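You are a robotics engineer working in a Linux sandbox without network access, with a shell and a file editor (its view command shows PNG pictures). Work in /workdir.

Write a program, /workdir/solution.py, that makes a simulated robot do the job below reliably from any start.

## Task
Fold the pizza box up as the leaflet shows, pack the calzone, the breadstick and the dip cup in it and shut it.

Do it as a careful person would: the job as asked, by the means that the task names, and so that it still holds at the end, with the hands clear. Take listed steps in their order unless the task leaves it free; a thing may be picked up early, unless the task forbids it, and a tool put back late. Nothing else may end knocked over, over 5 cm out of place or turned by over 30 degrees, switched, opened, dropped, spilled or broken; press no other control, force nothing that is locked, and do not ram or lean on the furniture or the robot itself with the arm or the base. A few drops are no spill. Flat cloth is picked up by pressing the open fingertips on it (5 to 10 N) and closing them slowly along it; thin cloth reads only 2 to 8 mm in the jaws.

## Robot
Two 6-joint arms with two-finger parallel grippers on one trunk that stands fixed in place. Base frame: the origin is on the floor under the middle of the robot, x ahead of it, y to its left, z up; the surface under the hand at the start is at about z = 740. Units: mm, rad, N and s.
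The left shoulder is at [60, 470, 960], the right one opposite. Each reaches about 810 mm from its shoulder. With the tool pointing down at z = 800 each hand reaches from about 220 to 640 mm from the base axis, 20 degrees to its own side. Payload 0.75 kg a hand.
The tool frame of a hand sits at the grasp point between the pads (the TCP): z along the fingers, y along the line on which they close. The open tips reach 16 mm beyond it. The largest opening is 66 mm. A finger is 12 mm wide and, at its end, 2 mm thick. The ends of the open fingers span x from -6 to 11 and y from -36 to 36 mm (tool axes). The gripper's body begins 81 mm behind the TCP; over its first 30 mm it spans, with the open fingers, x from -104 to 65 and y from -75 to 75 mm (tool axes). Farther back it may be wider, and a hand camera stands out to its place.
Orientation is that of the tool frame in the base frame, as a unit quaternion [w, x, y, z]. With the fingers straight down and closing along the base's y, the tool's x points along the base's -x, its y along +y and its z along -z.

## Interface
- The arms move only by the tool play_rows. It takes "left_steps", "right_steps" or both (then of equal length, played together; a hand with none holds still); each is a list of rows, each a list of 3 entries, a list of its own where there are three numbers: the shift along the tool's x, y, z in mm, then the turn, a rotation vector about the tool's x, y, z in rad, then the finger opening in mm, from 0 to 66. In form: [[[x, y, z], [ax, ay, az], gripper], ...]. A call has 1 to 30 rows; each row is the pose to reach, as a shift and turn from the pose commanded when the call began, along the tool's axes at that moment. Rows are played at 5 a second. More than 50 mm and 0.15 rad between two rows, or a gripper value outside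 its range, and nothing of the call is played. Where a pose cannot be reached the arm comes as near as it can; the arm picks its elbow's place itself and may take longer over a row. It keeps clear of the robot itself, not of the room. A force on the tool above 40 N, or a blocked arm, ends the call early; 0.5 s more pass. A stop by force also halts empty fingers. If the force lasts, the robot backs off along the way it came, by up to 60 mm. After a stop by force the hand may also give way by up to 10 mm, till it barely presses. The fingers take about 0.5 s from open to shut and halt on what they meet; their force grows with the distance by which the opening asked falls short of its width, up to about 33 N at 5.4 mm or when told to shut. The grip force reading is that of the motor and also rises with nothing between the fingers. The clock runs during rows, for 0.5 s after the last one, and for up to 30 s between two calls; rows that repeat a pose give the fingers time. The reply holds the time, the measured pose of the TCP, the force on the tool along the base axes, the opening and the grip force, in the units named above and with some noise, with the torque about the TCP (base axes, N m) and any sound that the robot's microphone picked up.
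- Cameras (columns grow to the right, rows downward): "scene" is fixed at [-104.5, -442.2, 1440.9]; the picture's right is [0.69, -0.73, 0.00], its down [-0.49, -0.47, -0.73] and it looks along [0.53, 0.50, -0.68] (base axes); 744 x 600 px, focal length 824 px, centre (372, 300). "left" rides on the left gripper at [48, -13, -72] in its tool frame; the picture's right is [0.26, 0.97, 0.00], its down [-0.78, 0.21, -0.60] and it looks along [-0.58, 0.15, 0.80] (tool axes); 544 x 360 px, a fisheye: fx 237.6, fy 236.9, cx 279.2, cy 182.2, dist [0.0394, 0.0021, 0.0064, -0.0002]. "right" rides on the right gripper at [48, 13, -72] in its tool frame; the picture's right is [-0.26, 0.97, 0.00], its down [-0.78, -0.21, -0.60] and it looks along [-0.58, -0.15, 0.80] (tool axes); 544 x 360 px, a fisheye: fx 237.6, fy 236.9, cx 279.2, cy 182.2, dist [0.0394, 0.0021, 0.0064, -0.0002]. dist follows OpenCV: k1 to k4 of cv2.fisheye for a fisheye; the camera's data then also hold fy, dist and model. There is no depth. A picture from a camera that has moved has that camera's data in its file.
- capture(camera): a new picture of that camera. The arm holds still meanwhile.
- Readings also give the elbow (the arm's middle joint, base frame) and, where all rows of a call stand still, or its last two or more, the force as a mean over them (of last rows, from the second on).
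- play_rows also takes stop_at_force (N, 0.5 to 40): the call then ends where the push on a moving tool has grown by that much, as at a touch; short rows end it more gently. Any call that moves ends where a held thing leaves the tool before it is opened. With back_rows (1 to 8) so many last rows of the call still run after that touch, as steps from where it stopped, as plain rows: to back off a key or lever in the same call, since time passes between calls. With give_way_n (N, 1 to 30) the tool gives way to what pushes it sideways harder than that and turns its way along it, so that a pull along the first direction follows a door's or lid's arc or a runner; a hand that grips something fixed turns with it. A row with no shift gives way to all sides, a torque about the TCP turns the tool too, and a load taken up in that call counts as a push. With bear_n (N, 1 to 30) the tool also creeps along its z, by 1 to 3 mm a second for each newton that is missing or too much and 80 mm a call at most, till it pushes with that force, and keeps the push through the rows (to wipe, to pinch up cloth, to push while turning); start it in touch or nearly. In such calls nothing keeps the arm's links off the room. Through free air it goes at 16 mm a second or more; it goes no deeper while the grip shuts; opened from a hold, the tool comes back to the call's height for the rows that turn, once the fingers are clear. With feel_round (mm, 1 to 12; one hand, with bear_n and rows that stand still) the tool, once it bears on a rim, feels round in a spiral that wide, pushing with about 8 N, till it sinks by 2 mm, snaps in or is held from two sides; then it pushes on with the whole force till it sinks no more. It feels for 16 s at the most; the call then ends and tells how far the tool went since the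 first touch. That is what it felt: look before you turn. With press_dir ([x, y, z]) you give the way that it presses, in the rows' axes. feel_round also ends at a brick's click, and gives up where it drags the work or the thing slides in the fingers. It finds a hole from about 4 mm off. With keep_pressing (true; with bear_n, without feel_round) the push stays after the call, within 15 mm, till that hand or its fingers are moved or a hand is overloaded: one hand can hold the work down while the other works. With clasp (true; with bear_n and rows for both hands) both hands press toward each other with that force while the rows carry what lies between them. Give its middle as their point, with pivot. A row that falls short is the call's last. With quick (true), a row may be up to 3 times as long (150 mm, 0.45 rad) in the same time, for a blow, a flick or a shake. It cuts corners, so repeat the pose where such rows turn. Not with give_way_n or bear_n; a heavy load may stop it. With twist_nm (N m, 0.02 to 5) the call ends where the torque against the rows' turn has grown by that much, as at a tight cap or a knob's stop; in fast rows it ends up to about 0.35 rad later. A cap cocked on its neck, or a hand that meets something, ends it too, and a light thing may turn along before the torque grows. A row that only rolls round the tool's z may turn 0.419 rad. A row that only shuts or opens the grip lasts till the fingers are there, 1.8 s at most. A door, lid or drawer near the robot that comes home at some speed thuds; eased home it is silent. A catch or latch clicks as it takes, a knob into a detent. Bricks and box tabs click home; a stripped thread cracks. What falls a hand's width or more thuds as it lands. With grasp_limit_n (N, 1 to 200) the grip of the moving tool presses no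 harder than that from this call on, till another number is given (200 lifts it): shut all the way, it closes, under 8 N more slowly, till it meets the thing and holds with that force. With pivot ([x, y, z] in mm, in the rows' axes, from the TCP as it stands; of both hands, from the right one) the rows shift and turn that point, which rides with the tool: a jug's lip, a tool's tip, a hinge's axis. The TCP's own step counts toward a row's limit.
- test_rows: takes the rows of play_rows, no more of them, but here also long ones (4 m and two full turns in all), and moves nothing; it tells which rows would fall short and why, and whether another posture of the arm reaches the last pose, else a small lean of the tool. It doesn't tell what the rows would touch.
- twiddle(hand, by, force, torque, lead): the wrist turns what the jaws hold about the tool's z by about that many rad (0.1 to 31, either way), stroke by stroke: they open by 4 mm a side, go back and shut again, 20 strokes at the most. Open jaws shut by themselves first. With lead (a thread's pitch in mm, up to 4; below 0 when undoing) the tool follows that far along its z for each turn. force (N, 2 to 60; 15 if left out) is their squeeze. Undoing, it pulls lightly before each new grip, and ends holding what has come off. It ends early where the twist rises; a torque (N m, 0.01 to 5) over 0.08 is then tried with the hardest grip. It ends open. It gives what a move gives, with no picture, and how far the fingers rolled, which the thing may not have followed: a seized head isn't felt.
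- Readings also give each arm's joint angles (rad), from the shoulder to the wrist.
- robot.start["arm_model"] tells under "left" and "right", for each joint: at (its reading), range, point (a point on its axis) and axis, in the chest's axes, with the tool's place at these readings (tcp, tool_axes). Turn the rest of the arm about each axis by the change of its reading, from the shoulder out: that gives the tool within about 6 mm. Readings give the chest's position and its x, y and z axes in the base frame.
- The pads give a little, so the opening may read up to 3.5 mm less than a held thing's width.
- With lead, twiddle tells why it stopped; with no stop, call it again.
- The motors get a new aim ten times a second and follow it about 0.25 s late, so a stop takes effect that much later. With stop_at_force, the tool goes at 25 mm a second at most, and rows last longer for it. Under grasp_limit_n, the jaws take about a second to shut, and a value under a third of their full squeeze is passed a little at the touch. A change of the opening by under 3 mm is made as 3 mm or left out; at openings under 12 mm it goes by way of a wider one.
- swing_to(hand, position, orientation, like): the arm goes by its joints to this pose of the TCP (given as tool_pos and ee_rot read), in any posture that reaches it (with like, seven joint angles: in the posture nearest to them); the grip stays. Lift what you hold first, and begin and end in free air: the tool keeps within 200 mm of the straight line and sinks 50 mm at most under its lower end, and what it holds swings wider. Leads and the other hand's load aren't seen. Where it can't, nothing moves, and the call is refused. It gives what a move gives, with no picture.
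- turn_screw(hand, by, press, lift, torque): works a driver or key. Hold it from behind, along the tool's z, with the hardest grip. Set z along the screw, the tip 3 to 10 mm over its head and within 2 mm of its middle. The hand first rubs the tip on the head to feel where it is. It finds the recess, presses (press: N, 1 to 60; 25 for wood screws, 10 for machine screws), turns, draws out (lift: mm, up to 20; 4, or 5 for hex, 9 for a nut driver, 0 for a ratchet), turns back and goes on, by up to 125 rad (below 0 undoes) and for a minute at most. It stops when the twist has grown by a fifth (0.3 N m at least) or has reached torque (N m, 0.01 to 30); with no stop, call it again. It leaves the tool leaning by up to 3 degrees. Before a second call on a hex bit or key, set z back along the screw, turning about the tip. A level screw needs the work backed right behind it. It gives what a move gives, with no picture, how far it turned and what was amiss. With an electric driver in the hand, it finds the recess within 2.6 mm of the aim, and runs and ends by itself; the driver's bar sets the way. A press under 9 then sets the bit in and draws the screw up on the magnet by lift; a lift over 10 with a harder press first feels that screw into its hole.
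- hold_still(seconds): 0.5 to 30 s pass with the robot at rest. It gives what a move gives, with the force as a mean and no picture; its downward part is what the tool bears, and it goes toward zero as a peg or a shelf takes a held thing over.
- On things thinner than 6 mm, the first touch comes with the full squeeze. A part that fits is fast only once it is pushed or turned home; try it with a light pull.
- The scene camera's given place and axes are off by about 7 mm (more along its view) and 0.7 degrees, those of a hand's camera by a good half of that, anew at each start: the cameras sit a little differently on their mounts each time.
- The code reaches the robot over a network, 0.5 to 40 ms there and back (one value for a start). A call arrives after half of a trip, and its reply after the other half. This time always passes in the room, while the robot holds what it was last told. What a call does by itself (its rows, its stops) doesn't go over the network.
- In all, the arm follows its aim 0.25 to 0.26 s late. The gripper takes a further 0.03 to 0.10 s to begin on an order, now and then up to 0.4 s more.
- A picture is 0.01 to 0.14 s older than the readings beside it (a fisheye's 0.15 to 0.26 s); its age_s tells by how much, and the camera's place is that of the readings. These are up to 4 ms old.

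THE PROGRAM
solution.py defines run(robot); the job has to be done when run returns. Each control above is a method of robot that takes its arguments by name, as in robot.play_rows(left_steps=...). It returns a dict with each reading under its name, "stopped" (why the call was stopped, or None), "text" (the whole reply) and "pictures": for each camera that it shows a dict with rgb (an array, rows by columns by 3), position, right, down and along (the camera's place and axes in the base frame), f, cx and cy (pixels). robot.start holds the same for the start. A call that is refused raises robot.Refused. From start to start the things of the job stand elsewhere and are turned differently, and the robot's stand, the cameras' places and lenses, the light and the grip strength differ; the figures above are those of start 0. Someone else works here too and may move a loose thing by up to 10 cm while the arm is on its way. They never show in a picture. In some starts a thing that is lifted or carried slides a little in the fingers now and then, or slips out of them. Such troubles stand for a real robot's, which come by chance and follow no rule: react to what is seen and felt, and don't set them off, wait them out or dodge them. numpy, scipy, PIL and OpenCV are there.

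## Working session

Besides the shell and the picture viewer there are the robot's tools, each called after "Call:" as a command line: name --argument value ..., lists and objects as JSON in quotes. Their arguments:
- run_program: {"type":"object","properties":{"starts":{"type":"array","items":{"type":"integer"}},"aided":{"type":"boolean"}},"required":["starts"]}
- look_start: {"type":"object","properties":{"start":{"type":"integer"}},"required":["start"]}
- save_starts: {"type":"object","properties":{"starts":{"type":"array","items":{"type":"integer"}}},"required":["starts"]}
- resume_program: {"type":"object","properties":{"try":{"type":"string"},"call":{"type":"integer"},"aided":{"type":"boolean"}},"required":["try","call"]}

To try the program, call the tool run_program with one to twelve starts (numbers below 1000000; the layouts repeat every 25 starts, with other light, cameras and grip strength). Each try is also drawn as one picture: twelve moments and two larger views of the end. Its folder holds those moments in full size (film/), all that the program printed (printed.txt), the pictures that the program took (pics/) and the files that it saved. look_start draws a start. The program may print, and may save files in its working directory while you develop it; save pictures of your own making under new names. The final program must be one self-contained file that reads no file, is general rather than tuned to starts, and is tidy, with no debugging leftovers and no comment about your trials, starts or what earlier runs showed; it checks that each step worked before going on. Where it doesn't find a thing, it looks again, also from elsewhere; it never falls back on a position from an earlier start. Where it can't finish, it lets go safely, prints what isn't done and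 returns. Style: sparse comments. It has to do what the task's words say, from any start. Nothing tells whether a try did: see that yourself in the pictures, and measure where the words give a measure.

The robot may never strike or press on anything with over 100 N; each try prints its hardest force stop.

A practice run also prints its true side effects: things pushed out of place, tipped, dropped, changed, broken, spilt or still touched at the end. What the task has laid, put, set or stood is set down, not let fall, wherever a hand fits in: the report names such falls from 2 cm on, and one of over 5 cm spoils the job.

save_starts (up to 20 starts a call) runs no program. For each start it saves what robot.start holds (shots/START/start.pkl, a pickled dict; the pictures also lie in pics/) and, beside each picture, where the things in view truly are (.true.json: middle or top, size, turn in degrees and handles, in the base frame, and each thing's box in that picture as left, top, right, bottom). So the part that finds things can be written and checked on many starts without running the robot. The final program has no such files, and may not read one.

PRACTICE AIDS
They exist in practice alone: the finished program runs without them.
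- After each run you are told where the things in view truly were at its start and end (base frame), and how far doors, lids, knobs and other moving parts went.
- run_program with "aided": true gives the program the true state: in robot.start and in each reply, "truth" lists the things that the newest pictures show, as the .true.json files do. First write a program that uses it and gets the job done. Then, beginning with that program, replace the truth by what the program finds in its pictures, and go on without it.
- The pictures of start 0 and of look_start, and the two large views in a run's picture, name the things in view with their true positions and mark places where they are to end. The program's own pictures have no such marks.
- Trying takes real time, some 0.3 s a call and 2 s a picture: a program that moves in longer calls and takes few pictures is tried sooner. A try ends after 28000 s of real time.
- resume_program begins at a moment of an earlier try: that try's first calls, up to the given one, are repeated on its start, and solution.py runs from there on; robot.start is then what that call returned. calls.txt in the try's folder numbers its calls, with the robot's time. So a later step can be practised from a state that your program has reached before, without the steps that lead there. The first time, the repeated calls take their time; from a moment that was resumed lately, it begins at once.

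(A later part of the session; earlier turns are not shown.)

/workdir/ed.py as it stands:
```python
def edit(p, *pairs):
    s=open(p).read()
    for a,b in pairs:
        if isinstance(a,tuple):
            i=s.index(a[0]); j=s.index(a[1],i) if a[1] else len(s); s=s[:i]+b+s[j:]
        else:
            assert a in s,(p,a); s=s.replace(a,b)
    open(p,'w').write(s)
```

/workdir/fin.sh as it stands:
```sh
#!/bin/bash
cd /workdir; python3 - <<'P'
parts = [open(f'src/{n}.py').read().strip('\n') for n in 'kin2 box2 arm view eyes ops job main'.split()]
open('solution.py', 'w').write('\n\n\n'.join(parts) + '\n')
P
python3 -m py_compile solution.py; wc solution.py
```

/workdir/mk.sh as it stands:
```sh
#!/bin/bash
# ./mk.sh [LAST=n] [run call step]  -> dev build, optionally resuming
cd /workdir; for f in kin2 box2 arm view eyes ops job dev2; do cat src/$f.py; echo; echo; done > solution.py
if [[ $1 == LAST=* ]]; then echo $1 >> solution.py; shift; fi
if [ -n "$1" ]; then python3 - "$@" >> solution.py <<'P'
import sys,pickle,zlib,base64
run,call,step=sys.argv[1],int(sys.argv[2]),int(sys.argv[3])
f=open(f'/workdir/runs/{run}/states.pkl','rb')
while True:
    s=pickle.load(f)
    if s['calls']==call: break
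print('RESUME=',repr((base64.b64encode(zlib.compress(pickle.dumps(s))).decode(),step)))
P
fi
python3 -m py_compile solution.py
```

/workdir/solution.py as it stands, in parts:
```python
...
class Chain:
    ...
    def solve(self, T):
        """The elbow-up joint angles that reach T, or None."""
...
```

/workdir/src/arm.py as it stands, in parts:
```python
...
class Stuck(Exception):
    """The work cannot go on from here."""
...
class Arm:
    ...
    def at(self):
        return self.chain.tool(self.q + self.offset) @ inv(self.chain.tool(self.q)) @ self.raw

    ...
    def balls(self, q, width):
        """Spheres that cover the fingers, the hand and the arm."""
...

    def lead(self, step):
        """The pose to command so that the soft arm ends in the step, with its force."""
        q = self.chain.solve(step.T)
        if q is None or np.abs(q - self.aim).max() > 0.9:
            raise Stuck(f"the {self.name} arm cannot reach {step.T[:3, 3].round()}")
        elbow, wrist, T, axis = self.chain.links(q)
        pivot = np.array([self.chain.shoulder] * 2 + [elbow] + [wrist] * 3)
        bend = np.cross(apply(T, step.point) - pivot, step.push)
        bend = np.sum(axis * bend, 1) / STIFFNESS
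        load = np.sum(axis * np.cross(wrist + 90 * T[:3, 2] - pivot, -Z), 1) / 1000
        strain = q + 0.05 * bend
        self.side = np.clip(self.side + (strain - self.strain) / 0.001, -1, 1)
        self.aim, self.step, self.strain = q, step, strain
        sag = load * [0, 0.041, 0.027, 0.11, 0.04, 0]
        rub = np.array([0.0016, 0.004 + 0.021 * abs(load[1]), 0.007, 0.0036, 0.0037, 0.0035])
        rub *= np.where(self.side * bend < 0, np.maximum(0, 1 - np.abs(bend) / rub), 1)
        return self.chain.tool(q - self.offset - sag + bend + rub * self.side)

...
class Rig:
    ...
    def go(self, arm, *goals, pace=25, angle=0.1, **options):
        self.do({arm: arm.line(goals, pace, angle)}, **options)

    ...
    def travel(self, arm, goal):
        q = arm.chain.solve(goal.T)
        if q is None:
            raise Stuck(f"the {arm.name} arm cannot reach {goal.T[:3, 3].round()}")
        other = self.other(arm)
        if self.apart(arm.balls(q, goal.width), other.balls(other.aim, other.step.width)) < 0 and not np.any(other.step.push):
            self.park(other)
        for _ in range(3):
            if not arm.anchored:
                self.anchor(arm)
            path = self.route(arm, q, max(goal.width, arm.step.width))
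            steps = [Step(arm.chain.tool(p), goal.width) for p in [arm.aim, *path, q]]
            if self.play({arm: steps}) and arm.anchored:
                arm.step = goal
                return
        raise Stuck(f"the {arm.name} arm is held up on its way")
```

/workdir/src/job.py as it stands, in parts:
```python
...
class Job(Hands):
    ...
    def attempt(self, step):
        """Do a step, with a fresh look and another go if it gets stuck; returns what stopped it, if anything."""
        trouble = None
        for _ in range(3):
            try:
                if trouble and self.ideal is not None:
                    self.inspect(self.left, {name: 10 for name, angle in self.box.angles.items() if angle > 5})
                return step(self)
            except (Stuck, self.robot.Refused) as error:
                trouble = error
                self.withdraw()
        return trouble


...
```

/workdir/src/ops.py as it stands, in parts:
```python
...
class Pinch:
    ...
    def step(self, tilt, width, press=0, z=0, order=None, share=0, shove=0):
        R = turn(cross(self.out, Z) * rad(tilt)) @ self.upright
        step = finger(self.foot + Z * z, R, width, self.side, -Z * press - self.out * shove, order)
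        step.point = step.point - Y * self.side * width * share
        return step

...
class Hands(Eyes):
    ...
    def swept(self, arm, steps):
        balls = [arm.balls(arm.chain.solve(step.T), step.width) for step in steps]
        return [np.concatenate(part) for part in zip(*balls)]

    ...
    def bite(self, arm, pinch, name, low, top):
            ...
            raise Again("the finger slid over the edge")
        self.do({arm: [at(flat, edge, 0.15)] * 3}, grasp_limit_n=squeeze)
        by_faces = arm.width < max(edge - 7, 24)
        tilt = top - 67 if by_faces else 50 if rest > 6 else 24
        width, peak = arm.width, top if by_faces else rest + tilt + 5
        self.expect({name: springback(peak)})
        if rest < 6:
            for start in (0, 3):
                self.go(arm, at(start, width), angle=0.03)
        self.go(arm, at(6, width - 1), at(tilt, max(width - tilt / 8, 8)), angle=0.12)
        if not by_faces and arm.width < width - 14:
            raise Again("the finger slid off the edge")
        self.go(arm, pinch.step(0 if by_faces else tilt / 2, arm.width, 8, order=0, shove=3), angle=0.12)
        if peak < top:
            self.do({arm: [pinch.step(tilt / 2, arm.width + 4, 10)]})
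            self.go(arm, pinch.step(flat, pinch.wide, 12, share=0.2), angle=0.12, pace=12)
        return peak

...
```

```bash
cd /workdir; python3 - <<'P'
from ed import edit
edit('src/ops.py', ('''                self.go(arm, at(start, width), angle=0.03)
        self.go(arm, at(6, width - 1), at(tilt, max(width - tilt / 8, 8)), angle=0.12)''',
'''                self.go(arm, at(start, width), angle=0.03, grasp_limit_n=squeeze)
        self.go(arm, at(6, width - 1), at(tilt, max(width - tilt / 8, 8)), angle=0.12, grasp_limit_n=squeeze)'''),
('''        balls = [arm.balls(arm.chain.solve(step.T), step.width) for step in steps]
''', '''        balls = [arm.balls(arm.posture(step), step.width) for step in steps]
'''))
edit('src/arm.py', ('''    def lead(self, step):
        """The pose to command so that the soft arm ends in the step, with its force."""
        q = self.chain.solve(step.T)
        if q is None or np.abs(q - self.aim).max() > 0.9:
            raise Stuck(f"the {self.name} arm cannot reach {step.T[:3, 3].round()}")
''', '''    def posture(self, step, near=None):
        q = self.chain.solve(step.T)
        if q is None or near is not None and np.abs(q - near).max() > 0.9:
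            raise Stuck(f"the {self.name} arm cannot reach {step.T[:3, 3].round()}")
        return q

    def lead(self, step):
        """The pose to command so that the soft arm ends in the step, with its force."""
        q = self.posture(step, self.aim)
'''), ('''        q = arm.chain.solve(goal.T)
        if q is None:
            raise Stuck(f"the {arm.name} arm cannot reach {goal.T[:3, 3].round()}")
        other = self.other(arm)
''', '''        q, other = arm.posture(goal), self.other(arm)
'''))
edit('src/job.py', ('''            except (Stuck, self.robot.Refused) as error:
                trouble = error''', '''            except (Stuck, self.robot.Refused, ValueError) as error:
                trouble = error'''))
P
./mk.sh; echo 'MAXCALL=1100' >> solution.py
```

```text
(no output)
```

Call:
run_program --starts '[200,202,203,206,209,210,212,213,216,219,221,222]' --aided true

```text
start 200: the program ran to its end; ended at 1310 s after 600 calls; force stops 0; side effects: none; picture: runs/094_start200/film.png
truly, at the start (base frame, mm): pizza box middle [416.0, 110.0, 741.0], turned 11.0 degrees; calzone middle [398.0, -261.0, 761.0], turned -55.0 degrees; pizza box inside top [416.0, 111.0, 743.0], turned 11.0 degrees; breadstick middle [474.0, -222.0, 760.0], turned -68.0 degrees; dip cup middle [545.0, -185.0, 762.0], turned -52.0 degrees; serving board middle [474.0, -222.0, 745.0], turned -62.0 degrees; pizza box left side middle [306.0, 88.0, 741.0], turned to 0.0 degrees (shut 90.0, open 0.0); pizza box left front ear middle [329.0, -27.0, 741.0], turned to -0.0 degrees (shut 90.0, open 0.0); pizza box front wall middle [439.0, -5.0, 741.0], turned to -0.0 degrees (shut 90.0, open 0.0); pizza box inner wall middle [450.0, -62.0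, 741.0], turned to 0.0 degrees (shut 90.0, open 0.0); pizza box wall top middle [445.0, -34.0, 741.0], turned to -0.0 degrees (shut 90.0, open 0.0); pizza box left back ear middle [284.0, 202.0, 741.0], turned to 0.0 degrees (shut 90.0, open 0.0); pizza box back wall middle [394.0, 225.0, 741.0], turned to -0.0 degrees (shut 90.0, open 0.0); pizza box right side middle [526.0, 132.0, 741.0], turned to 0.0 degrees (shut 90.0, open 0.0); pizza box right front ear middle [549.0, 16.0, 741.0], turned to -0.0 degrees (shut 90.0, open 0.0); pizza box right back ear middle [503.0, 246.0, 741.0], turned to 0.0 degrees (shut 90.0, open 0.0)
truly, at the end (base frame, mm): pizza box back wall middle [384.0, 183.0, 767.0], turned to 87.7 degrees (shut 90.0, open 0.0); pizza box right back ear middle [442.0, 178.0, 767.0], turned to 89.6 degrees (shut 90.0, open 0.0); serving board middle [474.0, -222.0, 745.0], turned -62.0 degrees; pizza box lid middle [383.0, 97.0, 789.0], turned to 94.5 degrees (shut 90.0, open 0.0); pizza box left lid wing middle [301.0, 96.0, 769.0], turned to 89.8 degrees (shut 90.0, open 0.0); pizza box left side middle [296.0, 91.0, 767.0], turned to 89.6 degrees (shut 90.0, open 0.0); pizza box right lid wing middle [465.0, 93.0, 769.0], turned to 88.0 degrees (shut 90.0, open 0.0); pizza box right side middle [469.0, 89.0, 767.0], turned to 89.6 degrees (shut 90.0, open 0.0)
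truly, parts that move: pizza box left side turns from 90 (shut) to 0 (open) degrees: 0 at the start, 0 to 163.2 on the way, 89.6 at the end; pizza box left front ear turns from 90 (shut) to 0 (open) degrees: -0 at the start, -78.8 to 142.6 on the way, 89.6 at the end; pizza box front wall turns from 90 (shut) to 0 (open) degrees: -0 at the start, -5.1 to 90.5 on the way, 89.4 at the end; pizza box inner wall turns from 90 (shut) to 0 (open) degrees: 0 at the start, 0 to 107.2 on the way, 90.2 at the end; pizza box wall top turns from 90 (shut) to 0 (open) degrees: -0 at the start, -0.2 to 96.8 on the way, 89 at the end; pizza box left back ear turns from 90 (shut) to 0 (open) degrees: 0 at the start, -78.8 to 143.1 on the way, 89.6 at the end; pizza box back wall turns from 90 (shut) to 0 (open) degrees: -0 at the start, -1.9 to 90.5 on the way, 87.7 at the end; pizza box right side turns from 90 (shut) to 0 (open) degrees: 0 at the start, 0 to 161.5 on the way, 89.6 at the end
cal 14 misfit 2.9 d=[-1,1] 1  edge 224.0
!! 589 shut the lid a move was cut short
ALL DONE
600 calls 1555 s @=383,90,-1 fr=89 to=89 in=90 ba=88 li=94 fl=85 ns=90 nfe=90 nbe=90 nw=90 fs=90 ffe=90 fbe=90 fw=88 cal=[349,61,754,-89,0] bre=[422,91,753,-91,0] dip=[356,138,756,-23,0] ser=[474,-222,745,-62,0]

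start 202: the program ran to its end; ended at 1340 s after 601 calls; force stops 1, the hardest at 40 N; side effects: none; picture: runs/094_start202/film.png
truly, at the start (base frame, mm): pizza box middle [382.0, 43.0, 741.0], turned -19.0 degrees; calzone middle [368.0, -244.0, 761.0], turned -88.0 degrees; pizza box inside top [382.0, 45.0, 743.0], turned -19.0 degrees; breadstick middle [453.0, -251.0, 760.0], turned -101.0 degrees; dip cup middle [533.0, -258.0, 762.0], turned -85.0 degrees; serving board middle [453.0, -251.0, 745.0], turned -95.0 degrees; pizza box left side middle [275.0, 79.0, 741.0], turned to 0.0 degrees (shut 90.0, open 0.0); pizza box left front ear middle [238.0, -32.0, 741.0], turned to -0.0 degrees (shut 90.0, open 0.0); pizza box front wall middle [344.0, -68.0, 741.0], turned to -0.0 degrees (shut 90.0, open 0.0); pizza box inner wall middle [326.0, -122.0, 741.0], turned to 0.0 degrees (shut 90.0, open 0.0); pizza box wall top middle [335.0, -95.0, 741.0], turned to -0.0 degrees (shut 90.0, open 0.0); pizza box right front ear middle [450.0, -104.0, 741.0], turned to -0.0 degrees (shut 90.0, open 0.0); pizza box left back ear middle [313.0, 190.0, 741.0], turned to 0.0 degrees (shut 90.0, open 0.0); pizza box back wall middle [419.0, 154.0, 741.0], turned to -0.0 degrees (shut 90.0, open 0.0); pizza box right side middle [488.0, 7.0, 741.0], turned to 0.0 degrees (shut 90.0, open 0.0); pizza box right back ear middle [525.0, 118.0, 741.0], turned to 0.0 degrees (shut 90.0, open 0.0)
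truly, at the end (base frame, mm): pizza box inside top [389.0, 84.0, 743.0], turned -2.0 degrees; scrap tray middle [318.0, 633.0, 751.0], turned -84.0 degrees; serving board middle [453.0, -251.0, 745.0], turned -95.0 degrees; pizza box back wall middle [392.0, 175.0, 767.0], turned to 87.6 degrees (shut 90.0, open 0.0); pizza box lid middle [389.0, 90.0, 790.0], turned to 93.8 degrees (shut 90.0, open 0.0); pizza box left lid wing middle [306.0, 90.0, 770.0], turned to 88.5 degrees (shut 90.0, open 0.0); pizza box left side middle [302.0, 86.0, 767.0], turned to 89.5 degrees (shut 90.0, open 0.0); pizza box right lid wing middle [471.0, 84.0, 770.0], turned to 88.6 degrees (shut 90.0, open 0.0); pizza box right side middle [475.0, 79.0, 767.0], turned to 89.5 degrees (shut 90.0, open 0.0)
truly, parts that move: pizza box left side turns from 90 (shut) to 0 (open) degrees: 0 at the start, 0 to 163.3 on the way, 89.5 at the end; pizza box left front ear turns from 90 (shut) to 0 (open) degrees: -0 at the start, -78.8 to 150.4 on the way, 89.6 at the end; pizza box front wall turns from 90 (shut) to 0 (open) degrees: -0 at the start, -5.8 to 90.5 on the way, 89.4 at the end; pizza box inner wall turns from 90 (shut) to 0 (open) degrees: 0 at the start, 0 to 104 on the way, 87.9 at the end; pizza box wall top turns from 90 (shut) to 0 (open) degrees: -0 at the start, -0.3 to 97.2 on the way, 91.3 at the end; pizza box right front ear turns from 90 (shut) to 0 (open) degrees: -0 at the start, -64 to 141.2 on the way, 89.6 at the end; pizza box left back ear turns from 90 (shut) to 0 (open) degrees: 0 at the start, -78.8 to 143.3 on the way, 89.5 at the end; pizza box back wall turns from 90 (shut) to 0 (open) degrees: -0 at the start, -1.9 to 90.5 on the way, 87.6 at the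 end
cal 14 misfit 4.8 d=[-1,4] 1  edge 176.0
!! 140 fold the near side a move was cut short
ALL DONE
601 calls 1557 s @=388,83,-2 fr=89 to=91 in=88 ba=88 li=94 fl=86 ns=90 nfe=90 nbe=90 nw=88 fs=90 ffe=90 fbe=90 fw=89 cal=[357,59,754,-90,0] bre=[434,87,753,-92,0] dip=[367,137,756,3,0] ser=[453,-251,745,-95,0]

start 203: the program ran to its end; ended at 665 s after 259 calls; force stops 0; side effects: wp box right dust is still touched; picture: runs/094_start203/film.png
truly, at the start (base frame, mm): pizza box middle [492.0, 130.0, 741.0], turned -5.0 degrees; calzone middle [356.0, -175.0, 761.0], turned -87.0 degrees; pizza box inside top [492.0, 131.0, 743.0], turned -5.0 degrees; breadstick middle [441.0, -181.0, 760.0], turned -100.0 degrees; dip cup middle [521.0, -186.0, 762.0], turned -84.0 degrees; pizza box left side middle [381.0, 139.0, 741.0], turned to 0.0 degrees (shut 90.0, open 0.0); pizza box left back ear middle [391.0, 255.0, 741.0], turned to 0.0 degrees (shut 90.0, open 0.0); pizza box back wall middle [502.0, 246.0, 741.0], turned to -0.0 degrees (shut 90.0, open 0.0); pizza box left front ear middle [371.0, 22.0, 741.0], turned to -0.0 degrees (shut 90.0, open 0.0); serving board middle [441.0, -181.0, 745.0], turned -94.0 degrees; pizza box left lid wing middle [410.0, 370.0, 741.0], turned to 0.0 degrees (shut 90.0, open 0.0); pizza box front wall middle [482.0, 13.0, 741.0], turned to -0.0 degrees (shut 90.0, open 0.0); pizza box wall top middle [480.0, -16.0, 741.0], turned to -0.0 degrees (shut 90.0, open 0.0); pizza box lid middle [512.0, 358.0, 741.0], turned to 0.0 degrees (shut 90.0, open 0.0); pizza box right side middle [604.0, 120.0, 741.0], turned to 0.0 degrees (shut 90.0, open 0.0); pizza box inner wall middle [477.0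, -44.0, 741.0], turned to 0.0 degrees (shut 90.0, open 0.0)
truly, at the end (base frame, mm): pizza box middle [177.0, -314.0, 93.0], turned 174.0 degrees; calzone middle [356.0, -175.0, 761.0], turned -87.0 degrees; pizza box inside top [177.0, -312.0, 91.0], turned 174.0 degrees; breadstick middle [441.0, -181.0, 760.0], turned -100.0 degrees; dip cup middle [521.0, -186.0, 762.0], turned -84.0 degrees; serving board middle [441.0, -181.0, 745.0], turned -94.0 degrees; scrap tray middle [420.0, 760.0, 751.0], turned -90.0 degrees
truly, parts that move: pizza box left side turns from 90 (shut) to 0 (open) degrees: 0 at the start, 0 to 162.2 on the way, 84.1 at the end; pizza box left back ear turns from 90 (shut) to 0 (open) degrees: 0 at the start, -75.9 to 150.2 on the way, 83.5 at the end; pizza box back wall turns from 90 (shut) to 0 (open) degrees: -0 at the start, -1.9 to 3.4 on the way, -0.7 at the end; pizza box left front ear turns from 90 (shut) to 0 (open) degrees: -0 at the start, -75.6 to 149.7 on the way, 84 at the end; pizza box left lid wing turns from 90 (shut) to 0 (open) degrees: 0 at the start, 0 to 0.1 on the way, 0.1 at the end; pizza box front wall turns from 90 (shut) to 0 (open) degrees: -0 at the start, -4 to 4.4 on the way, -0.8 at the end; pizza box wall top turns from 90 (shut) to 0 (open) degrees: -0 at the start, -2.6 to 1.4 on the way, -2.6 at the end; pizza box lid turns from 90 (shut) to 0 (open) degrees: 0 at the start, -1.2 to 3.2 on the way, -1.2 at the end
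cal 14 misfit 4.8 d=[0,8] 1  edge 280.0
!! 161 fold the near back ear the left arm finds no way to turn the near back ear in
!! 221 fold the front the right arm finds no way to raise the front wall
STUCK in the front wall the box is not recognised
259 calls 857 s @=177,-314,174 tilt145 fr=-1 to=-3 in=-3 ba=-1 li=-1 fl=1 ns=84 nfe=84 nbe=84 fs=90 ffe=83 fbe=82 cal=[356,-175,761,-87,0] bre=[441,-181,760,-100,0] dip=[521,-186,762,-84,0] ser=[441,-181,745,-94,0]

start 206: the program ran to its end; ended at 1395 s after 606 calls; force stops 1, the hardest at 40 N; side effects: none; picture: runs/094_start206/film.png
truly, at the start (base frame, mm): pizza box middle [439.0, 220.0, 741.0], turned -2.0 degrees; calzone middle [403.0, -109.0, 761.0], turned -100.0 degrees; pizza box inside top [439.0, 221.0, 743.0], turned -2.0 degrees; breadstick middle [485.0, -134.0, 760.0], turned -113.0 degrees; dip cup middle [561.0, -157.0, 762.0], turned -97.0 degrees; pizza box left side middle [327.0, 224.0, 741.0], turned to 0.0 degrees (shut 90.0, open 0.0); pizza box left front ear middle [322.0, 107.0, 741.0], turned to -0.0 degrees (shut 90.0, open 0.0); pizza box front wall middle [434.0, 103.0, 741.0], turned to -0.0 degrees (shut 90.0, open 0.0); serving board middle [485.0, -134.0, 745.0], turned -107.0 degrees; pizza box wall top middle [433.0, 74.0, 741.0], turned to -0.0 degrees (shut 90.0, open 0.0); pizza box left back ear middle [332.0, 341.0, 741.0], turned to 0.0 degrees (shut 90.0, open 0.0); pizza box inner wall middle [432.0, 45.0, 741.0], turned to 0.0 degrees (shut 90.0, open 0.0); pizza box back wall middle [444.0, 337.0, 741.0], turned to -0.0 degrees (shut 90.0, open 0.0); pizza box right side middle [551.0, 215.0, 741.0], turned to 0.0 degrees (shut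 90.0, open 0.0); pizza box right front ear middle [546.0, 98.0, 741.0], turned to -0.0 degrees (shut 90.0, open 0.0); pizza box right back ear middle [556.0, 332.0, 741.0], turned to 0.0 degrees (shut 90.0, open 0.0)
truly, at the end (base frame, mm): pizza box left back ear middle [319.0, 185.0, 767.0], turned to 89.4 degrees (shut 90.0, open 0.0); pizza box back wall middle [377.0, 189.0, 767.0], turned to 87.6 degrees (shut 90.0, open 0.0); pizza box right back ear middle [435.0, 184.0, 767.0], turned to 89.5 degrees (shut 90.0, open 0.0); pizza box lid middle [376.0, 103.0, 792.0], turned to 93.1 degrees (shut 90.0, open 0.0); pizza box left lid wing middle [294.0, 101.0, 772.0], turned to 88.5 degrees (shut 90.0, open 0.0); pizza box left side middle [290.0, 97.0, 767.0], turned to 89.4 degrees (shut 90.0, open 0.0); pizza box right lid wing middle [459.0, 100.0, 772.0], turned to 88.6 degrees (shut 90.0, open 0.0); serving board middle [485.0, -134.0, 745.0], turned -107.0 degrees; leaflet middle [696.0, 281.0, 873.0], turned -92.0 degrees; pizza box right side middle [463.0, 96.0, 767.0], turned to 89.4 degrees (shut 90.0, open 0.0)
truly, parts that move: pizza box left side turns from 90 (shut) to 0 (open) degrees: 0 at the start, 0 to 162.4 on the way, 89.4 at the end; pizza box left front ear turns from 90 (shut) to 0 (open) degrees: -0 at the start, -78.1 to 143.7 on the way, 89.6 at the end; pizza box front wall turns from 90 (shut) to 0 (open) degrees: -0 at the start, -6.4 to 90.5 on the way, 89.4 at the end; pizza box wall top turns from 90 (shut) to 0 (open) degrees: -0 at the start, -0.1 to 97.3 on the way, 89.4 at the end; pizza box left back ear turns from 90 (shut) to 0 (open) degrees: 0 at the start, -78.3 to 142.6 on the way, 89.4 at the end; pizza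 box inner wall turns from 90 (shut) to 0 (open) degrees: 0 at the start, 0 to 102.5 on the way, 89.8 at the end; pizza box back wall turns from 90 (shut) to 0 (open) degrees: -0 at the start, -1.5 to 90.5 on the way, 87.6 at the end; pizza box right side turns from 90 (shut) to 0 (open) degrees: 0 at the start, 0 to 161.3 on the way, 89.4 at the end
cal 14 misfit 2.9 d=[0,3] 0  edge 176.0
!! 130 fold the near side a move was cut short
!! 371 fold the far wing the finger slid off the edge
!! 440 fold the flap a move was cut short
ALL DONE
606 calls 1578 s @=376,96,-1 fr=89 to=89 in=90 ba=88 li=93 fl=87 ns=89 nfe=90 nbe=89 nw=88 fs=89 ffe=90 fbe=90 fw=89 cal=[345,72,754,-90,0] bre=[416,96,753,-91,0] dip=[351,145,756,7,0] ser=[485,-134,745,-107,0]

start 209: the program ran to its end; ended at 1290 s after 587 calls; force stops 1, the hardest at 40 N; side effects: none; picture: runs/094_start209/film.png
truly, at the start (base frame, mm): pizza box middle [389.0, 76.0, 741.0], turned 35.0 degrees; calzone middle [311.0, -232.0, 761.0], turned -89.0 degrees; pizza box inside top [388.0, 77.0, 743.0], turned 35.0 degrees; breadstick middle [395.0, -241.0, 760.0], turned -102.0 degrees; dip cup middle [475.0, -250.0, 762.0], turned -86.0 degrees; pizza box left side middle [297.0, 11.0, 741.0], turned to 0.0 degrees (shut 90.0, open 0.0); pizza box left front ear middle [365.0, -85.0, 741.0], turned to -0.0 degrees (shut 90.0, open 0.0); pizza box front wall middle [456.0, -20.0, 741.0], turned to -0.0 degrees (shut 90.0, open 0.0); pizza box wall top middle [473.0, -44.0, 741.0], turned to -0.0 degrees (shut 90.0, open 0.0); pizza box left back ear middle [230.0, 107.0, 741.0], turned to 0.0 degrees (shut 90.0, open 0.0); pizza box back wall middle [322.0, 172.0, 741.0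], turned to -0.0 degrees (shut 90.0, open 0.0); pizza box inner wall middle [489.0, -67.0, 741.0], turned to 0.0 degrees (shut 90.0, open 0.0); pizza box right side middle [481.0, 140.0, 741.0], turned to -0.0 degrees (shut 90.0, open 0.0); pizza box right front ear middle [548.0, 44.0, 741.0], turned to -0.0 degrees (shut 90.0, open 0.0); pizza box right back ear middle [414.0, 236.0, 741.0], turned to 0.0 degrees (shut 90.0, open 0.0); serving board middle [395.0, -241.0, 745.0], turned -96.0 degrees
truly, at the end (base frame, mm): scrap tray middle [323.0, 639.0, 751.0], turned -84.0 degrees; serving board middle [395.0, -241.0, 745.0], turned -96.0 degrees; pizza box back wall middle [365.0, 183.0, 767.0], turned to 87.6 degrees (shut 90.0, open 0.0); pizza box right back ear middle [423.0, 182.0, 767.0], turned to 89.5 degrees (shut 90.0, open 0.0); pizza box lid middle [370.0, 98.0, 792.0], turned to 92.9 degrees (shut 90.0, open 0.0); pizza box left lid wing middle [288.0, 90.0, 772.0], turned to 89.4 degrees (shut 90.0, open 0.0); pizza box left side middle [284.0, 86.0, 767.0], turned to 89.3 degrees (shut 90.0, open 0.0); pizza box right lid wing middle [453.0, 99.0, 772.0], turned to 87.9 degrees (shut 90.0, open 0.0); pizza box right side middle [457.0, 96.0, 767.0], turned to 89.3 degrees (shut 90.0, open 0.0)
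truly, parts that move: pizza box left side turns from 90 (shut) to 0 (open) degrees: 0 at the start, 0 to 163.3 on the way, 89.3 at the end; pizza box left front ear turns from 90 (shut) to 0 (open) degrees: -0 at the start, -78.8 to 144.5 on the way, 89.6 at the end; pizza box front wall turns from 90 (shut) to 0 (open) degrees: -0 at the start, -5.7 to 90.5 on the way, 89.4 at the end; pizza box wall top turns from 90 (shut) to 0 (open) degrees: -0 at the start, -0.3 to 97 on the way, 89.4 at the end; pizza box left back ear turns from 90 (shut) to 0 (open) degrees: 0 at the start, -78.8 to 142.1 on the way, 89.5 at the end; pizza box back wall turns from 90 (shut) to 0 (open) degrees: -0 at the start, -1.9 to 90.5 on the way, 87.6 at the end; pizza box inner wall turns from 90 (shut) to 0 (open) degrees: 0 at the start, 0 to 108.3 on the way, 89.8 at the end; pizza box right side turns from 90 (shut) to 0 (open) degrees: -0 at the start, -0 to 162.6 on the way, 89.3 at the end
cal 14 misfit 4.1 d=[6,-1] -0  edge 184.0
!! 302 fold the near wing the finger slid off the edge
!! 364 fold the far wing the finger slid off the edge
!! 438 fold the flap a move was cut short
ALL DONE
587 calls 1509 s @=370,91,3 fr=89 to=89 in=90 ba=88 li=93 fl=87 ns=89 nfe=90 nbe=90 nw=89 fs=89 ffe=90 fbe=90 fw=88 cal=[342,61,754,-86,0] bre=[414,93,753,-87,0] dip=[343,139,756,-138,0] ser=[395,-241,745,-96,0]

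start 210: the program ran to its end; ended at 1262 s after 563 calls; force stops 0; side effects: none; picture: runs/094_start210/film.png
truly, at the start (base frame, mm): pizza box middle [375.0, 163.0, 741.0], turned 44.0 degrees; calzone middle [547.0, -125.0, 761.0], turned 120.0 degrees; pizza box inside top [374.0, 164.0, 743.0], turned 44.0 degrees; breadstick middle [469.0, -158.0, 760.0], turned 107.0 degrees; dip cup middle [395.0, -189.0, 762.0], turned 123.0 degrees; pizza box back wall middle [293.0, 247.0, 741.0], turned to -0.0 degrees (shut 90.0, open 0.0); pizza box right side middle [456.0, 241.0, 741.0], turned to -0.0 degrees (shut 90.0, open 0.0); pizza box left side middle [295.0, 84.0, 741.0], turned to 0.0 degrees (shut 90.0, open 0.0); pizza box right back ear middle [374.0, 324.0, 741.0], turned to 0.0 degrees (shut 90.0, open 0.0); pizza box front wall middle [457.0, 79.0, 741.0], turned to -0.0 degrees (shut 90.0, open 0.0); serving board middle [469.0, -158.0, 745.0], turned 113.0 degrees; pizza box left back ear middle [213.0, 168.0, 741.0], turned to 0.0 degrees (shut 90.0, open 0.0); pizza box wall top middle [477.0, 58.0, 741.0], turned to -0.0 degrees (shut 90.0, open 0.0); pizza box right front ear middle [537.0, 157.0, 741.0], turned to -0.0 degrees (shut 90.0, open 0.0); pizza box left front ear middle [377.0, 0.0, 741.0], turned to -0.0 degrees (shut 90.0, open 0.0); pizza box inner wall middle [497.0, 37.0, 741.0], turned to 0.0 degrees (shut 90.0, open 0.0)
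truly, at the end (base frame, mm): pizza box back wall middle [361.0, 178.0, 767.0], turned to 87.6 degrees (shut 90.0, open 0.0); scrap tray middle [320.0, 710.0, 751.0], turned -90.0 degrees; serving board middle [469.0, -158.0, 745.0], turned 113.0 degrees; pizza box lid middle [361.0, 93.0, 790.0], turned to 93.8 degrees (shut 90.0, open 0.0); pizza box left lid wing middle [279.0, 90.0, 770.0], turned to 88.6 degrees (shut 90.0, open 0.0); pizza box left side middle [274.0, 85.0, 767.0], turned to 89.5 degrees (shut 90.0, open 0.0); leaflet middle [674.0, 256.0, 873.0], turned -76.0 degrees; pizza box right side middle [448.0, 86.0, 767.0], turned to 89.5 degrees (shut 90.0, open 0.0)
truly, parts that move: pizza box back wall turns from 90 (shut) to 0 (open) degrees: -0 at the start, -1.4 to 90.5 on the way, 87.6 at the end; pizza box right side turns from 90 (shut) to 0 (open) degrees: -0 at the start, -0 to 162.5 on the way, 89.5 at the end; pizza box left side turns from 90 (shut) to 0 (open) degrees: 0 at the start, 0 to 163.2 on the way, 89.5 at the end; pizza box right back ear turns from 90 (shut) to 0 (open) degrees: 0 at the start, -77.1 to 141.3 on the way, 89.5 at the end; pizza box front wall turns from 90 (shut) to 0 (open) degrees: -0 at the start, -9.9 to 90.5 on the way, 89.4 at the end; pizza box left back ear turns from 90 (shut) to 0 (open) degrees: 0 at the start, -78.8 to 144.2 on the way, 89.4 at the end; pizza box wall top turns from 90 (shut) to 0 (open) degrees: -0 at the start, -0.1 to 97.4 on the way, 90.5 at the end; pizza box right front ear turns from 90 (shut) to 0 (open) degrees: -0 at the start, -76.8 to 142 on the way, 89.6 at the end
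cal 14 misfit 4.5 d=[7,3] 0  edge 184.0
ALL DONE
563 calls 1518 s @=361,86,0 fr=89 to=90 in=89 ba=88 li=94 fl=86 ns=90 nfe=90 nbe=89 nw=89 fs=90 ffe=90 fbe=90 fw=89 cal=[331,60,754,90,0] bre=[405,91,753,90,0] dip=[339,139,756,56,0] ser=[469,-158,745,113,0]

start 212: the program ran to its end; ended at 1489 s after 646 calls; force stops 2, the hardest at 42 N; side effects: none; picture: runs/094_start212/film.png
truly, at the start (base frame, mm): pizza box middle [405.0, 228.0, 741.0], turned 7.0 degrees; calzone middle [531.0, -136.0, 761.0], turned 95.0 degrees; pizza box inside top [405.0, 230.0, 743.0], turned 7.0 degrees; breadstick middle [446.0, -133.0, 760.0], turned 82.0 degrees; dip cup middle [366.0, -131.0, 762.0], turned 98.0 degrees; pizza box left side middle [294.0, 215.0, 741.0], turned to 0.0 degrees (shut 90.0, open 0.0); pizza box front wall middle [419.0, 112.0, 741.0], turned to -0.0 degrees (shut 90.0, open 0.0); pizza box left front ear middle [308.0, 98.0, 741.0], turned to -0.0 degrees (shut 90.0, open 0.0); serving board middle [446.0, -133.0, 745.0], turned 88.0 degrees; pizza box wall top middle [423.0, 83.0, 741.0], turned to -0.0 degrees (shut 90.0, open 0.0); pizza box inner wall middle [426.0, 55.0, 741.0], turned to 0.0 degrees (shut 90.0, open 0.0); pizza box back wall middle [391.0, 345.0, 741.0], turned to -0.0 degrees (shut 90.0, open 0.0); pizza box right side middle [516.0, 242.0, 741.0], turned to 0.0 degrees (shut 90.0, open 0.0); pizza box left back ear middle [280.0, 331.0, 741.0], turned to 0.0 degrees (shut 90.0, open 0.0); pizza box right front ear middle [530.0, 125.0, 741.0], turned to -0.0 degrees (shut 90.0, open 0.0); pizza box right back ear middle [502.0, 358.0, 741.0], turned to 0.0 degrees (shut 90.0, open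 0.0)
truly, at the end (base frame, mm): pizza box middle [379.0, 101.0, 741.0], turned -1.0 degrees; pizza box back wall middle [380.0, 193.0, 767.0], turned to 87.6 degrees (shut 90.0, open 0.0); pizza box lid middle [379.0, 108.0, 792.0], turned to 93.0 degrees (shut 90.0, open 0.0); pizza box left lid wing middle [297.0, 105.0, 772.0], turned to 89.0 degrees (shut 90.0, open 0.0); serving board middle [446.0, -133.0, 745.0], turned 88.0 degrees; pizza box left side middle [292.0, 102.0, 767.0], turned to 89.6 degrees (shut 90.0, open 0.0); pizza box right lid wing middle [460.0, 104.0, 772.0], turned to 93.4 degrees (shut 90.0, open 0.0); pizza box right side middle [466.0, 100.0, 767.0], turned to 89.4 degrees (shut 90.0, open 0.0)
truly, parts that move: pizza box left side turns from 90 (shut) to 0 (open) degrees: 0 at the start, 0 to 163.3 on the way, 89.6 at the end; pizza box front wall turns from 90 (shut) to 0 (open) degrees: -0 at the start, -4.9 to 90.5 on the way, 89.4 at the end; pizza box left front ear turns from 90 (shut) to 0 (open) degrees: -0 at the start, -78.8 to 143.7 on the way, 89.6 at the end; pizza box wall top turns from 90 (shut) to 0 (open) degrees: -0 at the start, -0.2 to 97.1 on the way, 88.4 at the end; pizza box inner wall turns from 90 (shut) to 0 (open) degrees: 0 at the start, 0 to 101.5 on the way, 90.8 at the end; pizza box back wall turns from 90 (shut) to 0 (open) degrees: -0 at the start, -1.4 to 90.5 on the way, 87.6 at the end; pizza box right side turns from 90 (shut) to 0 (open) degrees: 0 at the start, 0 to 162.6 on the way, 89.4 at the end; pizza box left back ear turns from 90 (shut) to 0 (open) degrees: 0 at the start, -78.8 to 149.9 on the way, 89.4 at the end
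cal 14 misfit 3.0 d=[5,-3] -1  edge 232.0
!! 78 fold the near side a move was cut short
!! 270 roll the inner wall over the right arm finds no way to roll the inner wall over
!! 349 fold the near wing a move was cut short
!! 435 fold the flap the finger slid off the edge
ALL DONE
646 calls 1656 s @=379,101,-1 fr=89 to=88 in=91 ba=88 li=93 fl=87 ns=90 nfe=90 nbe=89 nw=89 fs=89 ffe=90 fbe=90 fw=93 cal=[347,75,754,90,0] bre=[420,101,753,89,0] dip=[356,146,755,102,0] ser=[446,-133,745,88,0]

start 213: the program ran to its end; ended at 1273 s after 590 calls; force stops 1, the hardest at 44 N; side effects: none; picture: runs/094_start213/film.png
truly, at the start (base frame, mm): pizza box middle [397.0, 9.0, 741.0], turned 4.0 degrees; calzone middle [331.0, -291.0, 761.0], turned -83.0 degrees; pizza box inside top [397.0, 10.0, 743.0], turned 4.0 degrees; breadstick middle [416.0, -290.0, 760.0], turned -96.0 degrees; dip cup middle [496.0, -290.0, 762.0], turned -80.0 degrees; serving board middle [416.0, -290.0, 745.0], turned -90.0 degrees; pizza box left side middle [285.0, 1.0, 741.0], turned to 0.0 degrees (shut 90.0, open 0.0); pizza box back wall middle [389.0, 126.0, 741.0], turned to -0.0 degrees (shut 90.0, open 0.0); pizza box left back ear middle [277.0, 118.0, 741.0], turned to 0.0 degrees (shut 90.0, open 0.0); pizza box front wall middle [405.0, -108.0, 741.0], turned to -0.0 degrees (shut 90.0, open 0.0); pizza box right side middle [509.0, 16.0, 741.0], turned to 0.0 degrees (shut 90.0, open 0.0); pizza box left front ear middle [293.0, -116.0, 741.0], turned to -0.0 degrees (shut 90.0, open 0.0); pizza box right back ear middle [501.0, 133.0, 741.0], turned to 0.0 degrees (shut 90.0, open 0.0); pizza box wall top middle [406.0, -137.0, 741.0],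 turned to -0.0 degrees (shut 90.0, open 0.0); pizza box inner wall middle [408.0, -165.0, 741.0], turned to 0.0 degrees (shut 90.0, open 0.0); pizza box lid middle [381.0, 238.0, 741.0], turned to 0.0 degrees (shut 90.0, open 0.0)
truly, at the end (base frame, mm): serving board middle [416.0, -290.0, 745.0], turned -90.0 degrees; pizza box back wall middle [385.0, 188.0, 767.0], turned to 87.7 degrees (shut 90.0, open 0.0); pizza box lid middle [385.0, 103.0, 789.0], turned to 94.5 degrees (shut 90.0, open 0.0); pizza box left lid wing middle [303.0, 100.0, 769.0], turned to 89.2 degrees (shut 90.0, open 0.0); pizza box left side middle [298.0, 95.0, 767.0], turned to 89.6 degrees (shut 90.0, open 0.0); pizza box right lid wing middle [467.0, 100.0, 769.0], turned to 88.8 degrees (shut 90.0, open 0.0); pizza box right side middle [472.0, 96.0, 767.0], turned to 89.6 degrees (shut 90.0, open 0.0)
truly, parts that move: pizza box left side turns from 90 (shut) to 0 (open) degrees: 0 at the start, 0 to 163.3 on the way, 89.6 at the end; pizza box back wall turns from 90 (shut) to 0 (open) degrees: -0 at the start, -1.3 to 90.5 on the way, 87.7 at the end; pizza box left back ear turns from 90 (shut) to 0 (open) degrees: 0 at the start, -78.8 to 142.4 on the way, 89.5 at the end; pizza box front wall turns from 90 (shut) to 0 (open) degrees: -0 at the start, -7 to 90.5 on the way, 89.4 at the end; pizza box right side turns from 90 (shut) to 0 (open) degrees: 0 at the start, 0 to 163 on the way, 89.6 at the end; pizza box left front ear turns from 90 (shut) to 0 (open) degrees: -0 at the start, -78.8 to 143.8 on the way, 89.6 at the end; pizza box right back ear turns from 90 (shut) to 0 (open) degrees: 0 at the start, -78.8 to 142.2 on the way, 89.5 at the end; pizza box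 wall top turns from 90 (shut) to 0 (open) degrees: -0 at the start, -0.3 to 97 on the way, 90 at the end
cal 14 misfit 5.3 d=[0,-6] -0  edge 232.0
!! 63 fold the near side the finger slid off the edge
!! 284 fold the near wing a move was cut short
ALL DONE
590 calls 1504 s @=385,95,0 fr=89 to=90 in=89 ba=88 li=94 fl=85 ns=90 nfe=90 nbe=90 nw=89 fs=90 ffe=90 fbe=90 fw=89 cal=[351,69,754,-89,0] bre=[423,98,753,-89,0] dip=[357,144,756,-99,0] ser=[416,-290,745,-90,0]

start 216: the program ran to its end; ended at 1745 s after 760 calls; force stops 1, the hardest at 40 N; side effects: none; picture: runs/094_start216/film.png
truly, at the start (base frame, mm): pizza box middle [425.0, 203.0, 741.0], turned 37.0 degrees; calzone middle [535.0, -71.0, 761.0], turned 112.0 degrees; pizza box inside top [423.0, 204.0, 743.0], turned 37.0 degrees; breadstick middle [453.0, -92.0, 760.0], turned 99.0 degrees; dip cup middle [375.0, -112.0, 762.0], turned 115.0 degrees; serving board middle [453.0, -92.0, 745.0], turned 105.0 degrees; pizza box left front ear middle [407.0, 41.0, 741.0], turned to -0.0 degrees (shut 90.0, open 0.0); pizza box back wall middle [353.0, 296.0, 741.0], turned to -0.0 degrees (shut 90.0, open 0.0); pizza box left back ear middle [265.0, 228.0, 741.0], turned to 0.0 degrees (shut 90.0, open 0.0); pizza box left side middle [335.0, 135.0, 741.0], turned to 0.0 degrees (shut 90.0, open 0.0); pizza box inner wall middle [530.0, 64.0, 741.0], turned to 0.0 degrees (shut 90.0, open 0.0); pizza box wall top middle [513.0, 87.0, 741.0], turned to -0.0 degrees (shut 90.0, open 0.0); pizza box lid middle [285.0, 385.0, 741.0], turned to 0.0 degrees (shut 90.0, open 0.0); pizza box right back ear middle [443.0, 364.0, 741.0], turned to 0.0 degrees (shut 90.0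, open 0.0); pizza box left lid wing middle [202.0, 326.0, 741.0], turned to 0.0 degrees (shut 90.0, open 0.0); pizza box front wall middle [496.0, 110.0, 741.0], turned to -0.0 degrees (shut 90.0, open 0.0)
truly, at the end (base frame, mm): pizza box back wall middle [387.0, 173.0, 767.0], turned to 87.7 degrees (shut 90.0, open 0.0); pizza box lid middle [387.0, 88.0, 789.0], turned to 94.5 degrees (shut 90.0, open 0.0); pizza box left lid wing middle [304.0, 86.0, 769.0], turned to 89.1 degrees (shut 90.0, open 0.0); pizza box left side middle [300.0, 82.0, 767.0], turned to 89.6 degrees (shut 90.0, open 0.0); pizza box right lid wing middle [469.0, 85.0, 769.0], turned to 89.2 degrees (shut 90.0, open 0.0); pizza box right side middle [473.0, 80.0, 767.0], turned to 89.6 degrees (shut 90.0, open 0.0); serving board middle [453.0, -92.0, 745.0], turned 105.0 degrees; scrap tray middle [320.0, 810.0, 751.0], turned -90.0 degrees
truly, parts that move: pizza box left front ear turns from 90 (shut) to 0 (open) degrees: -0 at the start, -78.3 to 145 on the way, 89.6 at the end; pizza box back wall turns from 90 (shut) to 0 (open) degrees: -0 at the start, -1.7 to 90.5 on the way, 87.7 at the end; pizza box left back ear turns from 90 (shut) to 0 (open) degrees: 0 at the start, -78.7 to 142 on the way, 89.5 at the end; pizza box left side turns from 90 (shut) to 0 (open) degrees: 0 at the start, 0 to 162.9 on the way, 89.6 at the end; pizza box inner wall turns from 90 (shut) to 0 (open) degrees: 0 at the start, 0 to 110 on the way, 89.5 at the end; pizza box wall top turns from 90 (shut) to 0 (open) degrees: -0 at the start, -0.1 to 97.1 on the way, 89.7 at the end; pizza box lid turns from 90 (shut) to 0 (open) degrees: 0 at the start, -1.6 to 94.5 on the way, 94.5 at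 the end; pizza box right back ear turns from 90 (shut) to 0 (open) degrees: 0 at the start, -78.8 to 142 on the way, 89.5 at the end
cal 14 misfit 3.6 d=[-3,4] 1  edge 176.0
!! 272 fold the near side a move was cut short
!! 379 crease the wall's top the right arm finds no way to crease the wall's top
!! 471 fold the near wing the finger slid off the edge
ALL DONE
760 calls 1838 s @=387,81,0 fr=89 to=90 in=90 ba=88 li=94 fl=85 ns=90 nfe=90 nbe=90 nw=89 fs=90 ffe=90 fbe=90 fw=89 cal=[355,51,754,92,0] bre=[428,83,753,90,0] dip=[361,132,756,62,0] ser=[453,-92,745,105,0]

start 219: the program ran to its end; ended at 2317 s after 734 calls; force stops 0; side effects: none; picture: runs/094_start219/film.png
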